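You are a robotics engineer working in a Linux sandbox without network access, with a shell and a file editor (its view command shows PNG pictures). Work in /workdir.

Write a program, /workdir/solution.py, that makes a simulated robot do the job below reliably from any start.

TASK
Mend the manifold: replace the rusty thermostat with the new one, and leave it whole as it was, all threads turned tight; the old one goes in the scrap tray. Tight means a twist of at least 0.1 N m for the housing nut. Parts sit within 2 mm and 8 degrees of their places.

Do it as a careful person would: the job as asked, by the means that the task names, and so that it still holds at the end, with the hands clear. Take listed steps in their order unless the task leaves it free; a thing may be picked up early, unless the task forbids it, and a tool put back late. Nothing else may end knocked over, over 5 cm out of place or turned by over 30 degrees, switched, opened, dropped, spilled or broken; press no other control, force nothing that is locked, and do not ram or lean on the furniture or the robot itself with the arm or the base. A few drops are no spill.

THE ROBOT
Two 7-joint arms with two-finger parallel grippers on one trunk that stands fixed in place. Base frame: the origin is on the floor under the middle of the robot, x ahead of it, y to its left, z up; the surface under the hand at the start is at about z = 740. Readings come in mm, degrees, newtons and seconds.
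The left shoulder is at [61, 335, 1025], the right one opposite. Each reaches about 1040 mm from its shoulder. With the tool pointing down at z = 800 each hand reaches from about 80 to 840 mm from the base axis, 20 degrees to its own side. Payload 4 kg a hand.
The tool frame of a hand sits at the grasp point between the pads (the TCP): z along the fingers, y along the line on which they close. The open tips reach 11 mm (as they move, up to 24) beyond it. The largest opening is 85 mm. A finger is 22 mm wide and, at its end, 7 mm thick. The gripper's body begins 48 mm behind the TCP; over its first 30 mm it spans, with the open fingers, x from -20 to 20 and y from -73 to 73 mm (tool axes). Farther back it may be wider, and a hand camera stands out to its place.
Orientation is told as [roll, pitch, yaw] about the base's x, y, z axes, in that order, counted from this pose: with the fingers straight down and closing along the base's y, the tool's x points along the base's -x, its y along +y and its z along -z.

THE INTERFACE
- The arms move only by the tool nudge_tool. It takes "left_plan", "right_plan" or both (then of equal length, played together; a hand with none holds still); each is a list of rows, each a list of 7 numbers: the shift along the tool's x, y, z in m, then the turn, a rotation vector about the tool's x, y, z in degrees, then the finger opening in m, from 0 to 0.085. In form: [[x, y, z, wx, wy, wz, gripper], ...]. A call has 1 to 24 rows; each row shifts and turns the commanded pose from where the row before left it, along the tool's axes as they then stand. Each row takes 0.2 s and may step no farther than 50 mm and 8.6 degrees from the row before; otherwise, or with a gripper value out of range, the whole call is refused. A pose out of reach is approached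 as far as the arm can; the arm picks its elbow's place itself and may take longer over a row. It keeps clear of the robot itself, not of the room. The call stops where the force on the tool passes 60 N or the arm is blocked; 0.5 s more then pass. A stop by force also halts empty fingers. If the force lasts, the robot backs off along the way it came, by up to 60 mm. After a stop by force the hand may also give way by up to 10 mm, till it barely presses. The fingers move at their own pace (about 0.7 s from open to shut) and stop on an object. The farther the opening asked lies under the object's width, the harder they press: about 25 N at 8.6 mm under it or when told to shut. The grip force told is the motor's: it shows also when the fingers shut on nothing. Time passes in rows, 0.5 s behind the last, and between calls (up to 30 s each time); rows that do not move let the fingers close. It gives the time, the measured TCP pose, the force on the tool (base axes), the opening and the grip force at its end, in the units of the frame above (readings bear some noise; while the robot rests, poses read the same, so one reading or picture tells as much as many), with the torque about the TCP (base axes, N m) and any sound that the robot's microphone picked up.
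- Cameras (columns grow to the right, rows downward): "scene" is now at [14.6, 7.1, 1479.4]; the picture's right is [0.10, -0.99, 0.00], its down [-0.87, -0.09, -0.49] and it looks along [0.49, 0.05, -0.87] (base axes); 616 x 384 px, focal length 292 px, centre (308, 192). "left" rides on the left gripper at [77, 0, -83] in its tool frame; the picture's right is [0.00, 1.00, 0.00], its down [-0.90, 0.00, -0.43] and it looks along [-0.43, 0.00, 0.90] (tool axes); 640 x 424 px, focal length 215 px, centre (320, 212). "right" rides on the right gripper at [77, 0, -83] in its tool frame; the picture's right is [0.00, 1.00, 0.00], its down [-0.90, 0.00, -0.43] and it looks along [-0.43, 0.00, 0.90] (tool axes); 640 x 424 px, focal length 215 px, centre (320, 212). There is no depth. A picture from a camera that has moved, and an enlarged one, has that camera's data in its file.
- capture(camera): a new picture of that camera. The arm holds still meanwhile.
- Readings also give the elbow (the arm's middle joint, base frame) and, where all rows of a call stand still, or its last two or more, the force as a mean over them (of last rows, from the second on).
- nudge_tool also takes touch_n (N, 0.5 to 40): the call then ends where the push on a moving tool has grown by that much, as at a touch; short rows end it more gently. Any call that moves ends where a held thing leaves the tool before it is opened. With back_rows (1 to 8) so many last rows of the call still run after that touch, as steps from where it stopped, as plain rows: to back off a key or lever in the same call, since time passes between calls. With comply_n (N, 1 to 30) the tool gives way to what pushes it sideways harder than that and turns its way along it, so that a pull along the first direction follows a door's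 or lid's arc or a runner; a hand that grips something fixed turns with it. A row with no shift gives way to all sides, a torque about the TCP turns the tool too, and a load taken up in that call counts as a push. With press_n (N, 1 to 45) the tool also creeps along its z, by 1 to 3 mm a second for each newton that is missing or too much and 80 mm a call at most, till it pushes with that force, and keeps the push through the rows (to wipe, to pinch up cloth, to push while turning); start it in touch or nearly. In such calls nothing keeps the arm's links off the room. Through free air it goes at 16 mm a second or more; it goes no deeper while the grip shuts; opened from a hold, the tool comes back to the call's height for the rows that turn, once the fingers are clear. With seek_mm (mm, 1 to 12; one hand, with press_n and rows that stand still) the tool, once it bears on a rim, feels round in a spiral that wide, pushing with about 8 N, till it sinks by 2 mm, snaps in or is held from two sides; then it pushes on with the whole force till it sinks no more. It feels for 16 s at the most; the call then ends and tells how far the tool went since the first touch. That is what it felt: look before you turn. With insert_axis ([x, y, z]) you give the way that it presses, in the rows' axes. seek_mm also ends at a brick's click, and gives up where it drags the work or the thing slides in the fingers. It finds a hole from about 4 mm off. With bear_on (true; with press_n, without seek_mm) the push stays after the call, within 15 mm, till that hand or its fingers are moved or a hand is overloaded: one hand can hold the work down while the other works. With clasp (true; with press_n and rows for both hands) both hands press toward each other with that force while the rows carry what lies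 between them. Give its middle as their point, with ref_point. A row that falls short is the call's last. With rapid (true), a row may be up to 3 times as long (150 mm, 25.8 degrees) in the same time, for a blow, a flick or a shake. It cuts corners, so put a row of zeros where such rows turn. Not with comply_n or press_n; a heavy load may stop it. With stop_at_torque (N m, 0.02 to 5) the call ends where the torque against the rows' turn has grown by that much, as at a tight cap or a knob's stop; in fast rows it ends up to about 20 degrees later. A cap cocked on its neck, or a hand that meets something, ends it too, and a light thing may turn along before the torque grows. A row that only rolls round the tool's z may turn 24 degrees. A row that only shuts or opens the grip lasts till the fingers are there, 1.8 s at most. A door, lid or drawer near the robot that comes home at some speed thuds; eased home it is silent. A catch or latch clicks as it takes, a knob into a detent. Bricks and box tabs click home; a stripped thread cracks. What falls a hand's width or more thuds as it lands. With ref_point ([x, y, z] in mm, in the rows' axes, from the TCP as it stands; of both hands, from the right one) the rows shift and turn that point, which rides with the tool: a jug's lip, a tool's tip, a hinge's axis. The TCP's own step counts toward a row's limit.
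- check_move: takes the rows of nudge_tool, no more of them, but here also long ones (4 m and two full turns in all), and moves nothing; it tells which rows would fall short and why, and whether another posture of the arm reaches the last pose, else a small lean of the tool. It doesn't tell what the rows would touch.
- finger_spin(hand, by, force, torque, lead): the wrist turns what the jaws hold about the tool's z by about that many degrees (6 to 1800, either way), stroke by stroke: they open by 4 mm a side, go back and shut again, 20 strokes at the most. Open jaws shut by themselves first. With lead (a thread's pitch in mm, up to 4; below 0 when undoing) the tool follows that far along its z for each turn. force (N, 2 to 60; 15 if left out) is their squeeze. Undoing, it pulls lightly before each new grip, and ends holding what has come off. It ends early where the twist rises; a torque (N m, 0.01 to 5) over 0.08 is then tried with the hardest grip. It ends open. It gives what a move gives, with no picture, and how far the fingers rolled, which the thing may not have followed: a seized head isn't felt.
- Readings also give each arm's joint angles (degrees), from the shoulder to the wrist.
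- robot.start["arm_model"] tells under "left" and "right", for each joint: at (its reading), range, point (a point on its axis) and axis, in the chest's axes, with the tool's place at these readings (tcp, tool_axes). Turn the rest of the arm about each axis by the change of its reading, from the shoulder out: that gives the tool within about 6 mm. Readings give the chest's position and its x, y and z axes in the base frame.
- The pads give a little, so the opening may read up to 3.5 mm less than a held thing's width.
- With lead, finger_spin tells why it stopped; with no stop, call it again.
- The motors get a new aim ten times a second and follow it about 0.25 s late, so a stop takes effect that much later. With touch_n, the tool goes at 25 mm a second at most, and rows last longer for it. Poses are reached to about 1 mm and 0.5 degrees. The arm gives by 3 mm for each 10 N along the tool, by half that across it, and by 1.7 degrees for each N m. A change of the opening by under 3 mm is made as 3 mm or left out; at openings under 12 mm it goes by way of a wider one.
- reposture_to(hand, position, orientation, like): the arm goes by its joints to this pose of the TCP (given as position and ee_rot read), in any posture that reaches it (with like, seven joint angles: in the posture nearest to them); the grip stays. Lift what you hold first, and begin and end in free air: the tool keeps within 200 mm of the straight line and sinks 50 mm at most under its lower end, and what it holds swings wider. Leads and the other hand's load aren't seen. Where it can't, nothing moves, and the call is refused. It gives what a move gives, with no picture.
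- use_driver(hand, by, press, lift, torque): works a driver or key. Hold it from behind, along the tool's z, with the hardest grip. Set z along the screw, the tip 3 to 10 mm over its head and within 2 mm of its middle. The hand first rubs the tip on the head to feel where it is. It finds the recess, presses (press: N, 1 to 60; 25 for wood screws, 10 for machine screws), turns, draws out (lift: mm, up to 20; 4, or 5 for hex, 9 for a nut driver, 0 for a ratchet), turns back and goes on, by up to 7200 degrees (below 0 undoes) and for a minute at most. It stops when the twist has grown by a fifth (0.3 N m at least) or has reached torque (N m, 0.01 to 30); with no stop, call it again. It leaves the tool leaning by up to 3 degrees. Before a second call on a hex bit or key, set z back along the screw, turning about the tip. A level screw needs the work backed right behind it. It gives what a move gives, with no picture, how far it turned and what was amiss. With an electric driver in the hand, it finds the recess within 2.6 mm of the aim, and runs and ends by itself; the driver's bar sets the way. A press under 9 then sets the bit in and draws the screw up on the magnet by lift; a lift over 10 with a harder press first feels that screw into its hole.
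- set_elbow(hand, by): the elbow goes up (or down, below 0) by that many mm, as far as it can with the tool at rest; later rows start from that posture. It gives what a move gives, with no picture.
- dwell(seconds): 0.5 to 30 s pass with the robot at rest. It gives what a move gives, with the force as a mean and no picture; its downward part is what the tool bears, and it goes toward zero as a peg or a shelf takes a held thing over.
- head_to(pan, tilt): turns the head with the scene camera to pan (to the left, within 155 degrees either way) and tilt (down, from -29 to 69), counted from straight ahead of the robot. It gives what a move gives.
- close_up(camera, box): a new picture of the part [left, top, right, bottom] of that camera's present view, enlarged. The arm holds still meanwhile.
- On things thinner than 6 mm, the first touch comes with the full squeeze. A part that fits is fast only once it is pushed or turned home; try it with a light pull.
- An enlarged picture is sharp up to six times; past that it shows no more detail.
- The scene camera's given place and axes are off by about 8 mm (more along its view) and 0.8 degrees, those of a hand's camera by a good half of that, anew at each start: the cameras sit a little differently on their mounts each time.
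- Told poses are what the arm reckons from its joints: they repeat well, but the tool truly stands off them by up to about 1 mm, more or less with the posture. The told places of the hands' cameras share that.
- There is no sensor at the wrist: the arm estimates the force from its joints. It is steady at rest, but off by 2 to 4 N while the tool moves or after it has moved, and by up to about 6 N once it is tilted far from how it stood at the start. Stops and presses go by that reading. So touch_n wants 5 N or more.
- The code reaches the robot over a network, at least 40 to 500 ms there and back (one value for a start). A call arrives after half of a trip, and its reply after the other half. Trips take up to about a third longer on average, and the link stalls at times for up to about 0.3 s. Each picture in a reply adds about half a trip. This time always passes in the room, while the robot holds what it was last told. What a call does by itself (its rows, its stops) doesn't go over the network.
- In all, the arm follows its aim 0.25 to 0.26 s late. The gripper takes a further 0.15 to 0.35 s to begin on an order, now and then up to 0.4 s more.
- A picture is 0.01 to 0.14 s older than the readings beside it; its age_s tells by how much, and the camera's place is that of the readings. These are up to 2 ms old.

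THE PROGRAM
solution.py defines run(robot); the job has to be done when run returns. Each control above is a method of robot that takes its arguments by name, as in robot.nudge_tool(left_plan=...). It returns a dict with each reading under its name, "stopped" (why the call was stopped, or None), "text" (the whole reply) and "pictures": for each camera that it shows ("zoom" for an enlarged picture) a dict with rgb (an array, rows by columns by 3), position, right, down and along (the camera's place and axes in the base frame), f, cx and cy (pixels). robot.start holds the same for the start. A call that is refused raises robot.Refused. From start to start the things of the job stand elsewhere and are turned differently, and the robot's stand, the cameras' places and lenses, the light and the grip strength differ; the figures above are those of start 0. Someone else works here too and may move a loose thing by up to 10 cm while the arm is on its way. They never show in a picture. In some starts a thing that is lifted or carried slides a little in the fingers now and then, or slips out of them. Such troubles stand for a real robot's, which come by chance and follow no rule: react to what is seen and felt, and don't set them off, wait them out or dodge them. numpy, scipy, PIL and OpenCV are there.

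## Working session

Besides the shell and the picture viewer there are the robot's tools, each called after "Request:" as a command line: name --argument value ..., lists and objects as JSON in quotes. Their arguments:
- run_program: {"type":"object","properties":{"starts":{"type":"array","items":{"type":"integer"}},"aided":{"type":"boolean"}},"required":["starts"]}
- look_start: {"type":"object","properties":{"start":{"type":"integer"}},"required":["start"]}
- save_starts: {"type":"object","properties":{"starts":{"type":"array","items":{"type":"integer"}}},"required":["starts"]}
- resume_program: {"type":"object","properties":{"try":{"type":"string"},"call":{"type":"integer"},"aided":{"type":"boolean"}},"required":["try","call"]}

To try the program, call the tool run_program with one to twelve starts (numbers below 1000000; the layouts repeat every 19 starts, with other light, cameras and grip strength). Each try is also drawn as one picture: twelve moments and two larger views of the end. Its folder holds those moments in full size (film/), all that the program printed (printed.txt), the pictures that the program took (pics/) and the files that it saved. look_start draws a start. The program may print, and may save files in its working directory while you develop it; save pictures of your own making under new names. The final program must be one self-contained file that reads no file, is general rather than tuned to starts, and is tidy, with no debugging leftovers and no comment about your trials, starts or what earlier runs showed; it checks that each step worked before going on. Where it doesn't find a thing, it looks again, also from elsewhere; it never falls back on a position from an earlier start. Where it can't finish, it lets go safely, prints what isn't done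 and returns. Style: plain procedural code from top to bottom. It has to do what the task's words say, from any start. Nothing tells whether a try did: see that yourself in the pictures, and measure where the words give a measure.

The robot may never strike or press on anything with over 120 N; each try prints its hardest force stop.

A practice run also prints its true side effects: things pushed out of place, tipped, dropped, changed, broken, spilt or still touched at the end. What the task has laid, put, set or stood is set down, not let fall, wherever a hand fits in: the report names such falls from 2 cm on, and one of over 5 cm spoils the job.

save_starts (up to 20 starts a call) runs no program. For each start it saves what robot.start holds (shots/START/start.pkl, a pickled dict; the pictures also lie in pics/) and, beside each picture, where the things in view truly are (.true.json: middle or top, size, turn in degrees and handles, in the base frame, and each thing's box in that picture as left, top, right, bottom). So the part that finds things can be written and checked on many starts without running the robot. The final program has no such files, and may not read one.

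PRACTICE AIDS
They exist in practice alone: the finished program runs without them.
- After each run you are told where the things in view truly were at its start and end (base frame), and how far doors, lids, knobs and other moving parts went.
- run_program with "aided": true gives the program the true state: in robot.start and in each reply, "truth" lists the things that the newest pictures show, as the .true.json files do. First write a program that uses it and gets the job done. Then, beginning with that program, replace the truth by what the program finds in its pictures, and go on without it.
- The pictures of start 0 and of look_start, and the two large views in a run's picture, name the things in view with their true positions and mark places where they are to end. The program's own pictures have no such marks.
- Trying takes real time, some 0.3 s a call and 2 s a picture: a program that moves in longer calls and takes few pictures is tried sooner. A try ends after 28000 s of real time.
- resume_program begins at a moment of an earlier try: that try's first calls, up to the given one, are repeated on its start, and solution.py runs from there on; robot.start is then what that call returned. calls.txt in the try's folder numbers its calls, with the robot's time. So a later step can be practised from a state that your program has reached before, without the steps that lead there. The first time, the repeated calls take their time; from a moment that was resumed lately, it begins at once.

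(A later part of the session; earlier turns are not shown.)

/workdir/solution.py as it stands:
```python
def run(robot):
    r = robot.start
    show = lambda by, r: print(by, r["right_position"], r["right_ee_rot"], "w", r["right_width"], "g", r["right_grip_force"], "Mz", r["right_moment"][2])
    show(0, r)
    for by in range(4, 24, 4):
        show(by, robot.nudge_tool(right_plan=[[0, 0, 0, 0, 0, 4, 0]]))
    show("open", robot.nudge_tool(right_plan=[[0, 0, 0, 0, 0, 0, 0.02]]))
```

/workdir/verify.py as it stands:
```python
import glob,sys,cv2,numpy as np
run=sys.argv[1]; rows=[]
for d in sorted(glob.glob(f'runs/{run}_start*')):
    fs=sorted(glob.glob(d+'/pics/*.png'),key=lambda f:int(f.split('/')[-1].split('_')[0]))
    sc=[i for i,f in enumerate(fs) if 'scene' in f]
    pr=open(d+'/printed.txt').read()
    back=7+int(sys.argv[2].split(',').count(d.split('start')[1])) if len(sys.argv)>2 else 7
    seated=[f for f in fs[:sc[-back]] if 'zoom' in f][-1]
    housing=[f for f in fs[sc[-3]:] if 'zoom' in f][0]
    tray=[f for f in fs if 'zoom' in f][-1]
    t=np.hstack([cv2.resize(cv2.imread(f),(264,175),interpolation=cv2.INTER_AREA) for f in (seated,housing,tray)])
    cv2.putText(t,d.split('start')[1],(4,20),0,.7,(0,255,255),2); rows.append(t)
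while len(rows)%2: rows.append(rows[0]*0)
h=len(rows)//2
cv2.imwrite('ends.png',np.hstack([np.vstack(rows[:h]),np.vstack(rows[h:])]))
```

Request:
resume_program --try "043_start214" --call 617

```text
start 214: the program ran to its end; ended at 1278 s after 6 calls; force stops 0; side effects: none; picture: runs/044_start214/film.png
truly, at the start (base frame, mm): water manifold middle [383.0, -84.0, 785.0], turned -159.0 degrees; thermostat middle [415.0, 217.0, 773.0], turned 112.0 degrees; thermostat housing middle [385.0, -91.0, 845.0], turned -159.0 degrees; housing nut middle [429.0, -74.0, 827.0], turned -159.0 degrees; housing nut middle [341.0, -108.0, 827.0], turned -159.0 degrees; rusty thermostat middle [385.0, -91.0, 805.0], turned -159.0 degrees; scrap tray top [366.0, -399.0, 744.0], turned -110.0 degrees; scrap tray middle [366.0, -399.0, 754.0], turned -110.0 degrees; spare part board middle [447.0, 179.0, 760.0], turned -79.0 degrees; thermostat leaflet middle [643.0, -44.0, 873.0], turned -85.0 degrees
truly, at the end (base frame, mm): water manifold middle [383.0, -84.0, 785.0], turned -160.0 degrees; thermostat middle [386.0, -92.0, 805.0], turned -160.0 degrees; thermostat housing middle [386.0, -92.0, 845.0], turned -160.0 degrees; housing nut middle [430.0, -75.0, 827.0], turned 101.0 degrees; housing nut middle [342.0, -108.0, 827.0], turned 115.0 degrees; rusty thermostat middle [367.0, -399.0, 768.0], turned -160.0 degrees; scrap tray top [366.0, -399.0, 744.0], turned -110.0 degrees; thermostat leaflet middle [643.0, -44.0, 873.0], turned -85.0 degrees; scrap tray middle [366.0, -399.0, 754.0], turned -110.0 degrees; spare part board middle [447.0, 179.0, 760.0], turned -79.0 degrees; red plug middle [437.0, 517.0, 748.0], turned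 0.0 degrees; red plug middle [472.0, 552.0, 748.0], turned 0.0 degrees; red plug middle [507.0, 522.0, 748.0], turned 0.0 degrees; red plug middle [542.0, 557.0, 748.0], turned 0.0 degrees; black plug middle [577.0, 567.0, 748.0], turned 0.0 degrees
0 [343.0, -107.3, 849.6] [0.1, -0.1, -154.9] w 12.8 g 40.3 Mz 0.02
4 [343.0, -107.4, 849.6] [0.1, 0.0, -158.4] w 13.2 g 41.3 Mz 0.34
8 [343.1, -107.4, 849.6] [0.1, 0.0, -162.4] w 14.1 g 41.3 Mz 0.28
12 [343.0, -107.5, 849.6] [0.0, 0.0, -166.5] w 14.1 g 40.5 Mz 0.37
16 [343.5, -107.4, 849.6] [0.1, -0.1, -170.6] w 14.3 g 41.0 Mz 0.35
20 [343.1, -107.5, 849.6] [0.3, 0.0, -174.5] w 14.7 g 40.6 Mz 0.18
open [343.3, -106.6, 849.8] [0.3, 0.0, -175.1] w 19.6 g 0.0 Mz 0.03
```

Request:
resume_program --try "043_start214" --call 637

```text
start 214: the program ran to its end; ended at 1310 s after 6 calls; force stops 0; side effects: none; picture: runs/045_start214/film.png
truly, at the start (base frame, mm): water manifold middle [383.0, -84.0, 785.0], turned -159.0 degrees; thermostat middle [415.0, 217.0, 773.0], turned 112.0 degrees; thermostat housing middle [385.0, -91.0, 845.0], turned -159.0 degrees; housing nut middle [429.0, -74.0, 827.0], turned -159.0 degrees; housing nut middle [341.0, -108.0, 827.0], turned -159.0 degrees; rusty thermostat middle [385.0, -91.0, 805.0], turned -159.0 degrees; scrap tray top [366.0, -399.0, 744.0], turned -110.0 degrees; scrap tray middle [366.0, -399.0, 754.0], turned -110.0 degrees; spare part board middle [447.0, 179.0, 760.0], turned -79.0 degrees; thermostat leaflet middle [643.0, -44.0, 873.0], turned -85.0 degrees
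truly, at the end (base frame, mm): water manifold middle [383.0, -84.0, 785.0], turned -160.0 degrees; thermostat housing middle [386.0, -92.0, 845.0], turned -160.0 degrees; housing nut middle [430.0, -75.0, 827.0], turned 99.0 degrees; rusty thermostat middle [367.0, -399.0, 768.0], turned -160.0 degrees; scrap tray top [366.0, -399.0, 744.0], turned -110.0 degrees; thermostat leaflet middle [643.0, -44.0, 873.0], turned -85.0 degrees; spare part board middle [447.0, 179.0, 760.0], turned -79.0 degrees; red plug middle [437.0, 517.0, 748.0], turned 0.0 degrees; scrap tray middle [366.0, -399.0, 754.0], turned -110.0 degrees; red plug middle [472.0, 552.0, 748.0], turned 0.0 degrees; red plug middle [507.0, 522.0, 748.0], turned 0.0 degrees; red plug middle [542.0, 557.0, 748.0], turned 0.0 degrees; black plug middle [577.0, 567.0, 748.0], turned 0.0 degrees
0 [429.9, -75.5, 849.8] [0.2, 0.2, -169.2] w 12.8 g 40.3 Mz 0.11
4 [430.3, -75.4, 849.8] [0.1, 0.1, -172.6] w 13.2 g 41.3 Mz 0.3
8 [429.9, -75.5, 849.8] [-0.1, 0.2, -176.5] w 13.6 g 41.3 Mz 0.43
12 [430.2, -75.5, 849.8] [-0.1, 0.0, 179.2] w 14.1 g 40.5 Mz 0.41
16 [429.9, -75.3, 849.8] [0.1, -0.1, 175.4] w 14.3 g 41.0 Mz 0.17
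20 [430.1, -75.4, 849.8] [0.0, 0.3, 171.3] w 14.7 g 40.6 Mz 0.33
open [430.4, -76.4, 849.8] [-0.1, 0.3, 170.7] w 20.5 g 0.0 Mz -0.01
```

```bash
cd /workdir && cp final_042.py solution.py && md5sum solution.py && python3 -c "import solution"
```

```text
658e4b63c525b2ca481d868c0f6e0afd  solution.py
```

Request:
run_program --starts '[7001,7002,7003,7004,7005,7006,7007,7008,7009,7010,7011,7012]'

```text
start 7001: the program ran to its end; ended at 1306 s after 697 calls; force stops 0; side effects: none; picture: runs/046_start7001/film.png
truly, at the start (base frame, mm): water manifold middle [474.0, 12.0, 785.0], turned -86.0 degrees; thermostat middle [491.0, 391.0, 765.0], turned -28.0 degrees; thermostat housing middle [482.0, 13.0, 845.0], turned -86.0 degrees; housing nut middle [479.0, 59.0, 827.0], turned -86.0 degrees; housing nut middle [484.0, -34.0, 827.0], turned -86.0 degrees; scrap tray top [487.0, -195.0, 744.0], turned -76.0 degrees; spare part board middle [467.0, 330.0, 760.0], turned -125.0 degrees; scrap tray middle [487.0, -195.0, 754.0], turned -76.0 degrees; thermostat leaflet middle [727.0, 57.0, 873.0], turned -100.0 degrees
truly, at the end (base frame, mm): water manifold middle [474.0, 12.0, 785.0], turned -86.0 degrees; thermostat housing middle [481.0, 13.0, 845.0], turned -86.0 degrees; housing nut middle [478.0, 59.0, 827.0], turned -101.0 degrees; housing nut middle [484.0, -34.0, 827.0], turned -103.0 degrees; rusty thermostat middle [487.0, -195.0, 768.0], turned -86.0 degrees; scrap tray top [487.0, -194.0, 744.0], turned -76.0 degrees; spare part board middle [467.0, 330.0, 760.0], turned -125.0 degrees; orange t-shirt middle [438.0, -620.0, 751.0], its own corners (two of the hem, then the upper outer ends) [[596.0,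 -574.0, 748.0], [596.0, -666.0, 750.0], [493.0, -720.0, 750.0], [493.0, -519.0, 750.0]], the middle of its top edge [621.0, -619.0, 742.0], 29% lying open; red plug middle [487.0, 667.0, 748.0], turned 0.0 degrees; scrap tray middle [487.0, -194.0, 754.0], turned -76.0 degrees; red plug middle [557.0, 672.0, 748.0], turned 0.0 degrees; red plug middle [522.0, 702.0, 748.0], turned 0.0 degrees
Done: the new thermostat is in, both nuts are tight and the rusty one is in the scrap tray.

start 7002: the program ran to its end; ended at 1252 s after 655 calls; force stops 0; side effects: none; picture: runs/046_start7002/film.png
truly, at the start (base frame, mm): water manifold middle [443.0, -26.0, 785.0], turned -27.0 degrees; thermostat middle [408.0, 225.0, 773.0], turned 36.0 degrees; thermostat housing middle [447.0, -19.0, 845.0], turned -27.0 degrees; housing nut middle [405.0, 2.0, 827.0], turned -27.0 degrees; housing nut middle [489.0, -40.0, 827.0], turned -27.0 degrees; scrap tray top [423.0, -366.0, 744.0], turned -75.0 degrees; scrap tray middle [423.0, -366.0, 754.0], turned -75.0 degrees; thermostat leaflet middle [708.0, -118.0, 873.0], turned -80.0 degrees; spare part board middle [457.0, 239.0, 760.0], turned -110.0 degrees
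truly, at the end (base frame, mm): water manifold middle [444.0, -25.0, 785.0], turned -27.0 degrees; thermostat middle [447.0, -18.0, 805.0], turned -27.0 degrees; thermostat housing middle [446.0, -19.0, 845.0], turned -27.0 degrees; housing nut middle [405.0, 3.0, 827.0], turned 18.0 degrees; housing nut middle [489.0, -40.0, 827.0], turned 72.0 degrees; rusty thermostat middle [422.0, -366.0, 768.0], turned -87.0 degrees; scrap tray top [423.0, -366.0, 744.0], turned -75.0 degrees; scrap tray middle [423.0, -366.0, 754.0], turned -75.0 degrees; red plug middle [487.0, 517.0, 748.0], turned 0.0 degrees; red plug middle [522.0, 552.0, 748.0], turned 0.0 degrees; red plug middle [557.0, 522.0, 748.0], turned 0.0 degrees; spare part board middle [457.0, 239.0, 760.0], turned -110.0 degrees; red plug middle [592.0, 557.0, 748.0], turned 0.0 degrees; black plug middle [627.0, 567.0, 748.0], turned 0.0 degrees
Done: the new thermostat is in, both nuts are tight and the rusty one is in the scrap tray.

start 7003: the program ran to its end; ended at 1393 s after 651 calls; force stops 0; side effects: none; picture: runs/046_start7003/film.png
truly, at the start (base frame, mm): water manifold middle [429.0, -15.0, 785.0], turned -37.0 degrees; thermostat middle [401.0, 359.0, 777.0], turned -98.0 degrees; thermostat housing middle [433.0, -9.0, 845.0], turned -37.0 degrees; housing nut middle [396.0, 20.0, 827.0], turned -37.0 degrees; housing nut middle [471.0, -37.0, 827.0], turned -37.0 degrees; scrap tray top [413.0, -267.0, 744.0], turned -101.0 degrees; scrap tray middle [413.0, -267.0, 754.0], turned -101.0 degrees; spare part board middle [401.0, 359.0, 760.0], turned -98.0 degrees; thermostat leaflet middle [705.0, 48.0, 873.0], turned -83.0 degrees
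truly, at the end (base frame, mm): water manifold middle [429.0, -14.0, 785.0], turned -37.0 degrees; thermostat housing middle [434.0, -8.0, 845.0], turned -37.0 degrees; housing nut middle [396.0, 20.0, 827.0], turned 11.0 degrees; housing nut middle [471.0, -37.0, 827.0], turned 10.0 degrees; rusty thermostat middle [414.0, -266.0, 768.0], turned -67.0 degrees; scrap tray top [413.0, -267.0, 744.0], turned -101.0 degrees; spare part board middle [401.0, 359.0, 760.0], turned -98.0 degrees; scrap tray middle [413.0, -267.0, 754.0], turned -101.0 degrees; orange t-shirt middle [438.0, -620.0, 751.0], its own corners (two of the hem, then the upper outer ends) [[595.0, -574.0, 748.0], [595.0, -666.0, 750.0], [493.0, -720.0, 750.0], [493.0, -519.0, 750.0]], the middle of its top edge [621.0, -620.0, 742.0], 29% lying open; red plug middle [487.0, 667.0, 748.0], turned 0.0 degrees; red plug middle [557.0, 672.0, 748.0], turned 0.0 degrees; red plug middle [522.0, 702.0, 748.0], turned 0.0 degrees
Done: the new thermostat is in, both nuts are tight and the rusty one is in the scrap tray.

start 7004: the program ran to its end; ended at 1352 s after 665 calls; force stops 0; side effects: none; picture: runs/046_start7004/film.png
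truly, at the start (base frame, mm): water manifold middle [411.0, -57.0, 785.0], turned -51.0 degrees; thermostat middle [399.0, 322.0, 774.0], turned 13.0 degrees; thermostat housing middle [417.0, -52.0, 845.0], turned -51.0 degrees; housing nut middle [387.0, -16.0, 827.0], turned -51.0 degrees; housing nut middle [447.0, -89.0, 827.0], turned -51.0 degrees; scrap tray top [402.0, -302.0, 744.0], turned -108.0 degrees; spare part board middle [394.0, 280.0, 760.0], turned -115.0 degrees; scrap tray middle [402.0, -302.0, 754.0], turned -108.0 degrees; thermostat leaflet middle [650.0, -37.0, 873.0], turned -93.0 degrees
truly, at the end (base frame, mm): water manifold middle [412.0, -57.0, 785.0], turned -51.0 degrees; thermostat housing middle [418.0, -51.0, 845.0], turned -51.0 degrees; housing nut middle [388.0, -16.0, 827.0], turned -78.0 degrees; housing nut middle [447.0, -88.0, 827.0], turned -19.0 degrees; rusty thermostat middle [404.0, -302.0, 768.0], turned -81.0 degrees; scrap tray top [402.0, -302.0, 744.0], turned -108.0 degrees; scrap tray middle [402.0, -302.0, 754.0], turned -108.0 degrees; spare part board middle [394.0, 280.0, 760.0], turned -115.0 degrees; red plug middle [437.0, 617.0, 748.0], turned 0.0 degrees; red plug middle [507.0, 622.0, 748.0], turned 0.0 degrees; orange t-shirt middle [388.0, -670.0, 751.0], its own corners (two of the hem, then the upper outer ends) [[546.0, -624.0, 748.0], [546.0, -716.0, 750.0], [443.0, -770.0, 750.0], [443.0, -569.0, 750.0]], the middle of its top edge [571.0, -669.0, 742.0], 29% lying open; red plug middle [472.0, 652.0, 748.0], turned 0.0 degrees; red plug middle [542.0, 657.0, 748.0], turned 0.0 degrees; black plug middle [577.0, 667.0, 748.0], turned 0.0 degrees
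Done: the new thermostat is in, both nuts are tight and the rusty one is in the scrap tray.

start 7005: the program ran to its end; ended at 1205 s after 651 calls; force stops 0; side effects: none; picture: runs/046_start7005/film.png
truly, at the start (base frame, mm): water manifold middle [424.0, -47.0, 785.0], turned -105.0 degrees; thermostat middle [394.0, 280.0, 773.0], turned -82.0 degrees; thermostat housing middle [431.0, -49.0, 845.0], turned -105.0 degrees; housing nut middle [443.0, -4.0, 827.0], turned -105.0 degrees; housing nut middle [419.0, -94.0, 827.0], turned -105.0 degrees; scrap tray top [423.0, -257.0, 744.0], turned -91.0 degrees; scrap tray middle [423.0, -257.0, 754.0], turned -91.0 degrees; thermostat leaflet middle [657.0, -14.0, 873.0], turned -83.0 degrees; spare part board middle [379.0, 330.0, 760.0], turned -95.0 degrees
truly, at the end (base frame, mm): water manifold middle [424.0, -47.0, 785.0], turned -105.0 degrees; thermostat middle [431.0, -49.0, 805.0], turned -105.0 degrees; thermostat housing middle [430.0, -49.0, 845.0], turned -105.0 degrees; housing nut middle [443.0, -4.0, 827.0], turned -122.0 degrees; housing nut middle [418.0, -94.0, 827.0], turned -123.0 degrees; rusty thermostat middle [423.0, -256.0, 768.0], turned -105.0 degrees; scrap tray top [423.0, -257.0, 744.0], turned -91.0 degrees; spare part board middle [379.0, 330.0, 760.0], turned -95.0 degrees; red plug middle [437.0, 617.0, 748.0], turned 0.0 degrees; scrap tray middle [423.0, -257.0, 754.0], turned -91.0 degrees; red plug middle [507.0, 622.0, 748.0], turned 0.0 degrees; orange t-shirt middle [388.0, -670.0, 751.0], its own corners (two of the hem, then the upper outer ends) [[546.0, -624.0, 748.0], [546.0, -716.0, 750.0], [443.0, -770.0, 750.0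], [443.0, -569.0, 750.0]], the middle of its top edge [571.0, -669.0, 742.0], 29% lying open; red plug middle [472.0, 652.0, 748.0], turned 0.0 degrees; red plug middle [542.0, 657.0, 748.0], turned 0.0 degrees; black plug middle [577.0, 667.0, 748.0], turned 0.0 degrees
Done: the new thermostat is in, both nuts are tight and the rusty one is in the scrap tray.

start 7006: the program ran to its end; ended at 1437 s after 687 calls; force stops 0; side effects: none; picture: runs/046_start7006/film.png
truly, at the start (base frame, mm): water manifold middle [470.0, -52.0, 785.0], turned -113.0 degrees; thermostat middle [415.0, 264.0, 773.0], turned 174.0 degrees; thermostat housing middle [477.0, -55.0, 845.0], turned -113.0 degrees; housing nut middle [496.0, -12.0, 827.0], turned -113.0 degrees; housing nut middle [458.0, -98.0, 827.0], turned -113.0 degrees; scrap tray top [418.0, -301.0, 744.0], turned -74.0 degrees; scrap tray middle [418.0, -301.0, 754.0], turned -74.0 degrees; thermostat leaflet middle [702.0, -23.0, 873.0], turned -87.0 degrees
truly, at the end (base frame, mm): water manifold middle [470.0, -52.0, 785.0], turned -114.0 degrees; thermostat middle [477.0, -55.0, 805.0], turned 66.0 degrees; thermostat housing middle [478.0, -55.0, 845.0], turned -113.0 degrees; housing nut middle [496.0, -12.0, 827.0], turned -71.0 degrees; housing nut middle [459.0, -98.0, 827.0], turned -132.0 degrees; rusty thermostat middle [418.0, -302.0, 768.0], turned -113.0 degrees; scrap tray top [418.0, -301.0, 744.0], turned -74.0 degrees; scrap tray middle [418.0, -301.0, 754.0], turned -74.0 degrees; red plug middle [487.0, 567.0, 748.0], turned 0.0 degrees; spare part board middle [473.0, 273.0, 760.0], turned -118.0 degrees; red plug middle [522.0, 602.0, 748.0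], turned 0.0 degrees; red plug middle [557.0, 572.0, 748.0], turned 0.0 degrees; red plug middle [592.0, 607.0, 748.0], turned 0.0 degrees; orange t-shirt middle [438.0, -720.0, 751.0], its own corners (two of the hem, then the upper outer ends) [[596.0, -674.0, 748.0], [596.0, -766.0, 750.0], [493.0, -820.0, 750.0], [493.0, -619.0, 750.0]], the middle of its top edge [621.0, -719.0, 742.0], 29% lying open; black plug middle [627.0, 617.0, 748.0], turned 0.0 degrees
Trouble: the second nut is no longer where it was
Done: the new thermostat is in, both nuts are tight and the rusty one is in the scrap tray.

start 7007: the program ran to its end; ended at 1437 s after 700 calls; force stops 0; side effects: none; picture: runs/046_start7007/film.png
truly, at the start (base frame, mm): water manifold middle [462.0, -41.0, 785.0], turned -141.0 degrees; thermostat middle [482.0, 327.0, 765.0], turned -104.0 degrees; thermostat housing middle [467.0, -47.0, 845.0], turned -141.0 degrees; housing nut middle [504.0, -18.0, 827.0], turned -141.0 degrees; housing nut middle [430.0, -76.0, 827.0], turned -141.0 degrees; scrap tray top [509.0, -277.0, 744.0], turned -85.0 degrees; spare part board middle [545.0, 341.0, 760.0], turned -84.0 degrees; scrap tray middle [509.0, -277.0, 754.0], turned -85.0 degrees; thermostat leaflet middle [741.0, -8.0, 873.0], turned -91.0 degrees
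truly, at the end (base frame, mm): water manifold middle [462.0, -41.0, 785.0], turned -141.0 degrees; thermostat housing middle [467.0, -47.0, 845.0], turned -142.0 degrees; housing nut middle [504.0, -18.0, 827.0], turned 133.0 degrees; housing nut middle [430.0, -76.0, 827.0], turned -108.0 degrees; rusty thermostat middle [509.0, -276.0, 768.0], turned -141.0 degrees; scrap tray top [509.0, -277.0, 744.0], turned -85.0 degrees; spare part board middle [545.0, 341.0, 760.0], turned -84.0 degrees; scrap tray middle [509.0, -277.0, 754.0], turned -85.0 degrees; red plug middle [537.0, 617.0, 748.0], turned 0.0 degrees; orange t-shirt middle [488.0, -670.0, 751.0], its own corners (two of the hem, then the upper outer ends) [[646.0, -624.0, 748.0], [646.0, -716.0, 750.0], [543.0, -770.0, 750.0], [543.0, -569.0, 750.0]], the middle of its top edge [671.0, -669.0, 742.0], 29% lying open; red plug middle [572.0, 652.0, 748.0], turned 0.0 degrees; red plug middle [607.0, 622.0, 748.0], turned 0.0 degrees
Done: the new thermostat is in, both nuts are tight and the rusty one is in the scrap tray.

start 7008: the program ran to its end; ended at 1214 s after 660 calls; force stops 0; side effects: none; picture: runs/046_start7008/film.png
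truly, at the start (base frame, mm): water manifold middle [359.0, -62.0, 785.0], turned -46.0 degrees; thermostat middle [413.0, 297.0, 774.0], turned -35.0 degrees; thermostat housing middle [365.0, -56.0, 845.0], turned -46.0 degrees; housing nut middle [332.0, -23.0, 827.0], turned -46.0 degrees; housing nut middle [397.0, -90.0, 827.0], turned -46.0 degrees; scrap tray top [386.0, -318.0, 744.0], turned -114.0 degrees; scrap tray middle [386.0, -318.0, 754.0], turned -114.0 degrees; thermostat leaflet middle [637.0, 44.0, 873.0], turned -84.0 degrees; spare part board middle [382.0, 332.0, 760.0], turned -109.0 degrees
truly, at the end (base frame, mm): water manifold middle [359.0, -61.0, 785.0], turned -46.0 degrees; thermostat housing middle [364.0, -56.0, 845.0], turned -46.0 degrees; housing nut middle [332.0, -23.0, 827.0], turned -2.0 degrees; housing nut middle [397.0, -90.0, 827.0], turned -2.0 degrees; rusty thermostat middle [388.0, -318.0, 768.0], turned -75.0 degrees; scrap tray top [386.0, -318.0, 744.0], turned -114.0 degrees; spare part board middle [382.0, 332.0, 760.0], turned -109.0 degrees; scrap tray middle [386.0, -318.0, 754.0], turned -114.0 degrees; red plug middle [437.0, 617.0, 748.0], turned 0.0 degrees; red plug middle [507.0, 622.0, 748.0], turned 0.0 degrees; orange t-shirt middle [388.0, -670.0, 751.0], its own corners (two of the hem, then the upper outer ends) [[546.0, -624.0, 748.0], [546.0, -716.0, 750.0], [443.0, -770.0, 750.0], [443.0, -569.0, 750.0]], the middle of its top edge [571.0, -669.0, 742.0], 29% lying open; red plug middle [472.0, 652.0, 748.0], turned 0.0 degrees; red plug middle [542.0, 657.0, 748.0], turned 0.0 degrees; black plug middle [577.0, 667.0, 748.0], turned 0.0 degrees
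Done: the new thermostat is in, both nuts are tight and the rusty one is in the scrap tray.

start 7009: the program ran to its end; ended at 1209 s after 650 calls; force stops 0; side effects: none; picture: runs/046_start7009/film.png
truly, at the start (base frame, mm): water manifold middle [355.0, 19.0, 785.0], turned -15.0 degrees; thermostat middle [415.0, 221.0, 774.0], turned -48.0 degrees; thermostat housing middle [357.0, 26.0, 845.0], turned -15.0 degrees; housing nut middle [311.0, 39.0, 827.0], turned -15.0 degrees; housing nut middle [402.0, 14.0, 827.0], turned -15.0 degrees; rusty thermostat middle [357.0, 26.0, 805.0], turned -15.0 degrees; scrap tray top [428.0, -329.0, 744.0], turned -63.0 degrees; spare part board middle [439.0, 254.0, 760.0], turned -86.0 degrees; thermostat leaflet middle [655.0, 6.0, 873.0], turned -85.0 degrees; scrap tray middle [428.0, -329.0, 754.0], turned -63.0 degrees
truly, at the end (base frame, mm): water manifold middle [355.0, 19.0, 785.0], turned -15.0 degrees; thermostat middle [357.0, 25.0, 805.0], turned -15.0 degrees; thermostat housing middle [356.0, 26.0, 845.0], turned -16.0 degrees; housing nut middle [311.0, 38.0, 827.0], turned 29.0 degrees; housing nut middle [402.0, 13.0, 827.0], turned 89.0 degrees; rusty thermostat middle [429.0, -328.0, 768.0], turned -75.0 degrees; scrap tray top [428.0, -329.0, 744.0], turned -63.0 degrees; scrap tray middle [428.0, -329.0, 754.0], turned -63.0 degrees; red plug middle [437.0, 567.0, 748.0], turned 0.0 degrees; red plug middle [507.0, 572.0, 748.0], turned 0.0 degrees; red plug middle [472.0, 602.0, 748.0], turned 0.0 degrees; spare part board middle [439.0, 254.0, 760.0], turned -86.0 degrees; red plug middle [542.0, 607.0, 748.0], turned 0.0 degrees; black plug middle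 [577.0, 617.0, 748.0], turned 0.0 degrees; orange t-shirt middle [388.0, -720.0, 751.0], its own corners (two of the hem, then the upper outer ends) [[545.0, -674.0, 748.0], [545.0, -766.0, 750.0], [443.0, -820.0, 750.0], [443.0, -619.0, 750.0]], the middle of its top edge [571.0, -720.0, 742.0], 29% lying open
Done: the new thermostat is in, both nuts are tight and the rusty one is in the scrap tray.

start 7010: the program ran to its end; ended at 1336 s after 715 calls; force stops 0; side effects: none; picture: runs/046_start7010/film.png
truly, at the start (base frame, mm): water manifold middle [467.0, -24.0, 785.0], turned -86.0 degrees; thermostat middle [484.0, 414.0, 765.0], turned -77.0 degrees; thermostat housing middle [475.0, -23.0, 845.0], turned -86.0 degrees; housing nut middle [472.0, 24.0, 827.0], turned -86.0 degrees; housing nut middle [478.0, -70.0, 827.0], turned -86.0 degrees; scrap tray top [456.0, -220.0, 744.0], turned -90.0 degrees; spare part board middle [426.0, 386.0, 760.0], turned -72.0 degrees; scrap tray middle [456.0, -220.0, 754.0], turned -90.0 degrees
truly, at the end (base frame, mm): water manifold middle [468.0, -24.0, 785.0], turned -86.0 degrees; thermostat housing middle [476.0, -23.0, 845.0], turned -86.0 degrees; housing nut middle [472.0, 24.0, 827.0], turned -108.0 degrees; housing nut middle [479.0, -70.0, 827.0], turned -110.0 degrees; rusty thermostat middle [457.0, -220.0, 768.0], turned -86.0 degrees; scrap tray top [456.0, -220.0, 744.0], turned -90.0 degrees; spare part board middle [426.0, 386.0, 760.0], turned -72.0 degrees; orange t-shirt middle [438.0, -620.0, 751.0], its own corners (two of the hem, then the upper outer ends) [[595.0, -574.0, 748.0], [595.0, -666.0, 750.0], [493.0, -720.0, 750.0], [493.0,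 -519.0, 750.0]], the middle of its top edge [621.0, -620.0, 742.0], 29% lying open; scrap tray middle [456.0, -220.0, 754.0], turned -90.0 degrees; red plug middle [487.0, 667.0, 748.0], turned 0.0 degrees; red plug middle [557.0, 672.0, 748.0], turned 0.0 degrees; red plug middle [522.0, 702.0, 748.0], turned 0.0 degrees
Trouble: reposture_to was refused (it found no way there; nothing moved)
Trouble: the housing slipped out of the fingers
Done: the new thermostat is in, both nuts are tight and the rusty one is in the scrap tray.

start 7011: the program ran to its end; ended at 1348 s after 733 calls; force stops 0; side effects: none; picture: runs/046_start7011/film.png
truly, at the start (base frame, mm): water manifold middle [436.0, -94.0, 785.0], turned -57.0 degrees; thermostat middle [384.0, 294.0, 762.0], turned -149.0 degrees; thermostat housing middle [442.0, -90.0, 845.0], turned -57.0 degrees; housing nut middle [416.0, -51.0, 827.0], turned -57.0 degrees; housing nut middle [468.0, -129.0, 827.0], turned -57.0 degrees; scrap tray top [461.0, -308.0, 744.0], turned -92.0 degrees; thermostat leaflet middle [699.0, -4.0, 873.0], turned -80.0 degrees; spare part board middle [462.0, 241.0, 760.0], turned -56.0 degrees; scrap tray middle [461.0, -308.0, 754.0], turned -92.0 degrees
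truly, at the end (base frame, mm): water manifold middle [436.0, -94.0, 785.0], turned -57.0 degrees; thermostat housing middle [441.0, -89.0, 845.0], turned -57.0 degrees; housing nut middle [416.0, -51.0, 827.0], turned -17.0 degrees; housing nut middle [468.0, -129.0, 827.0], turned -19.0 degrees; rusty thermostat middle [462.0, -308.0, 768.0], turned -56.0 degrees; scrap tray top [461.0, -308.0, 744.0], turned -92.0 degrees; scrap tray middle [461.0, -308.0, 754.0], turned -92.0 degrees; red plug middle [487.0, 567.0, 748.0], turned 0.0 degrees; spare part board middle [462.0, 241.0, 760.0], turned -56.0 degrees; red plug middle [522.0, 602.0, 748.0], turned 0.0 degrees; red plug middle [557.0, 572.0, 748.0], turned 0.0 degrees; red plug middle [592.0, 607.0, 748.0], turned 0.0 degrees; orange t-shirt middle [438.0, -720.0, 751.0], its own corners (two of the hem, then the upper outer ends) [[596.0, -674.0, 748.0], [596.0, -766.0, 750.0], [493.0, -820.0, 750.0], [493.0, -619.0, 750.0]], the middle of its top edge [621.0, -719.0, 742.0], 29% lying open; black plug middle [627.0, 617.0, 748.0], turned 0.0 degrees
Trouble: the new thermostat slipped out of the fingers
Trouble: the housing is no longer where it was
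Done: the new thermostat is in, both nuts are tight and the rusty one is in the scrap tray.

start 7012: the program ran to its end; ended at 1285 s after 669 calls; force stops 0; side effects: none; picture: runs/046_start7012/film.png
truly, at the start (base frame, mm): water manifold middle [597.0, 12.0, 785.0], turned -82.0 degrees; thermostat middle [575.0, 295.0, 773.0], turned -162.0 degrees; thermostat housing middle [605.0, 13.0, 845.0], turned -82.0 degrees; housing nut middle [598.0, 60.0, 827.0], turned -82.0 degrees; housing nut middle [611.0, -33.0, 827.0], turned -82.0 degrees; scrap tray top [543.0, -306.0, 744.0], turned -99.0 degrees; scrap tray middle [543.0, -306.0, 754.0], turned -99.0 degrees
truly, at the end (base frame, mm): water manifold middle [597.0, 12.0, 785.0], turned -82.0 degrees; thermostat housing middle [605.0, 13.0, 845.0], turned -82.0 degrees; housing nut middle [598.0, 60.0, 827.0], turned -105.0 degrees; housing nut middle [611.0, -33.0, 827.0], turned -48.0 degrees; rusty thermostat middle [544.0, -307.0, 768.0], turned -112.0 degrees; scrap tray top [543.0, -306.0, 744.0], turned -99.0 degrees; scrap tray middle [543.0, -306.0, 754.0], turned -99.0 degrees; spare part board middle [519.0, 277.0, 760.0], turned -108.0 degrees; red plug middle [587.0, 567.0, 748.0], turned 0.0 degrees; red plug middle [622.0, 602.0, 748.0], turned 0.0 degrees; red plug middle [657.0, 572.0, 748.0], turned 0.0 degrees
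Trouble: the rusty thermostat slipped out of the fingers
Done: the new thermostat is in, both nuts are tight and the rusty one is in the scrap tray.
```

```bash
cd /workdir && python3 verify.py 046 7006,7011 && md5sum solution.py final_042.py && grep -H Trouble runs/04[236]_*/printed.txt | sed 's#runs/##; s#/printed.txt##'; cat runs/04[236]_*/printed.txt | grep -c '^Done'
```

```text
658e4b63c525b2ca481d868c0f6e0afd  solution.py
658e4b63c525b2ca481d868c0f6e0afd  final_042.py
042_start202:Trouble: the housing slipped out of the fingers
042_start204:Trouble: the housing is no longer where it was
042_start205:Trouble: the second nut is no longer where it was
043_start216:Trouble: the rusty thermostat slipped out of the fingers
043_start216:Trouble: the new thermostat slipped out of the fingers
043_start217:Trouble: the jaws missed the new thermostat
043_start218:Trouble: the jaws missed the second nut
043_start4321:Trouble: the new thermostat is no longer where it was
046_start7006:Trouble: the second nut is no longer where it was
046_start7010:Trouble: reposture_to was refused (it found no way there; nothing moved)
046_start7010:Trouble: the housing slipped out of the fingers
046_start7011:Trouble: the new thermostat slipped out of the fingers
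046_start7011:Trouble: the housing is no longer where it was
046_start7012:Trouble: the rusty thermostat slipped out of the fingers
36
```

View /workdir/ends.png

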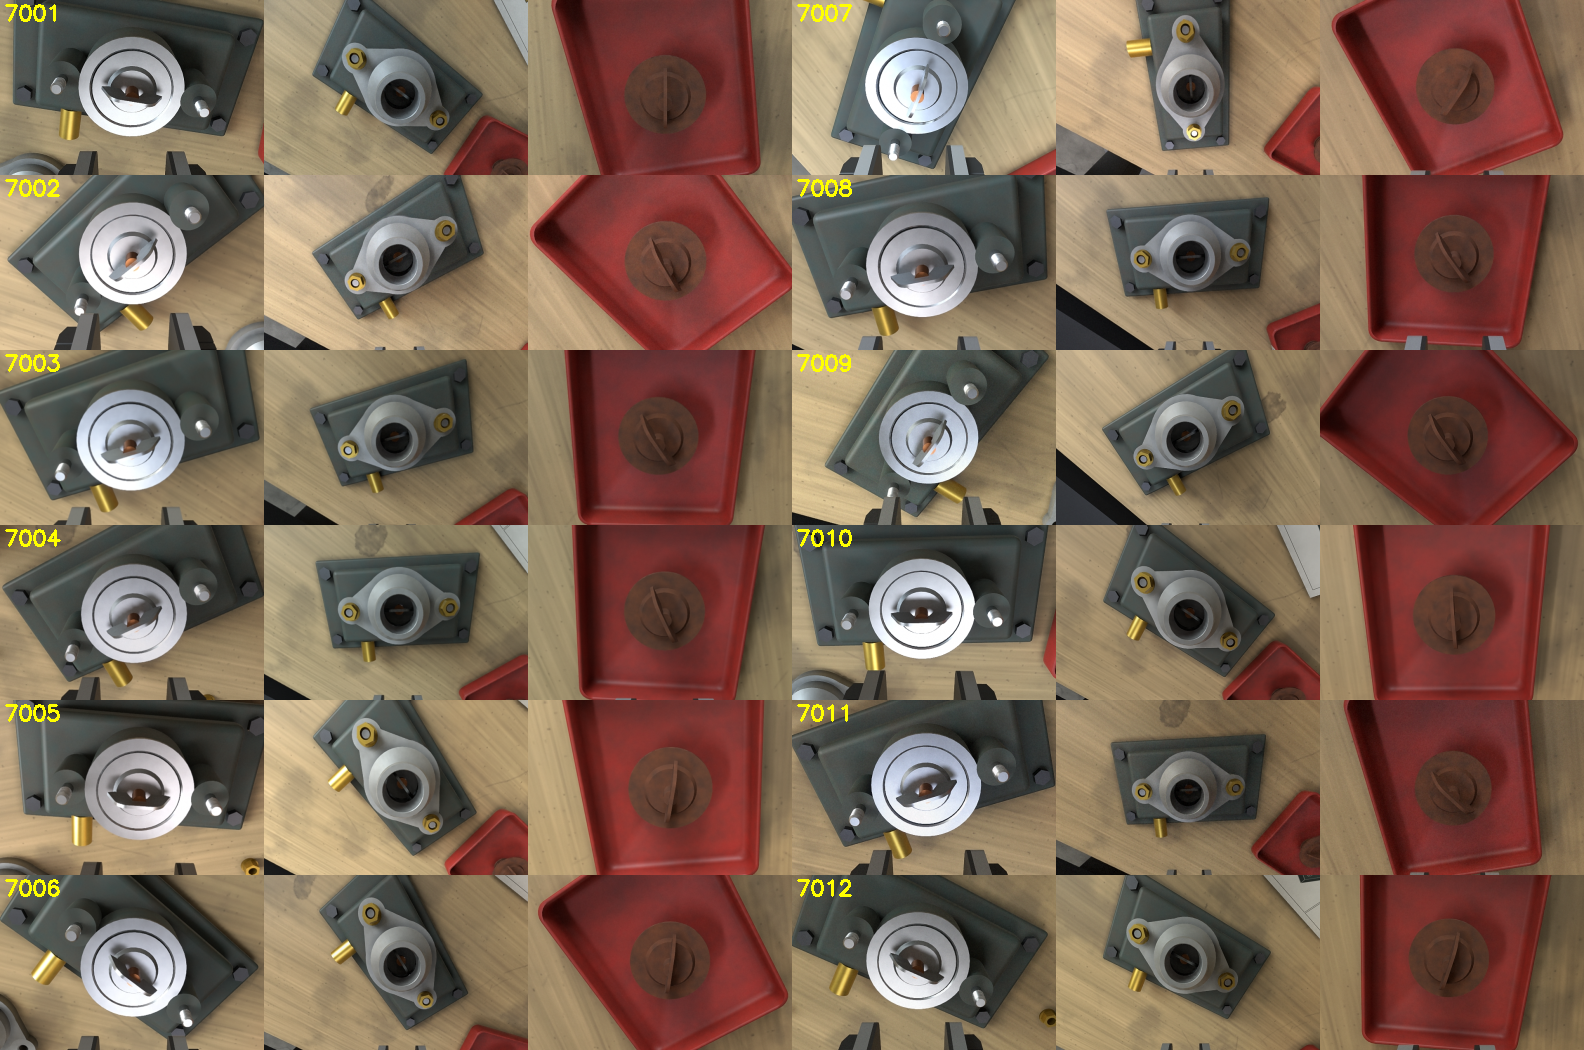

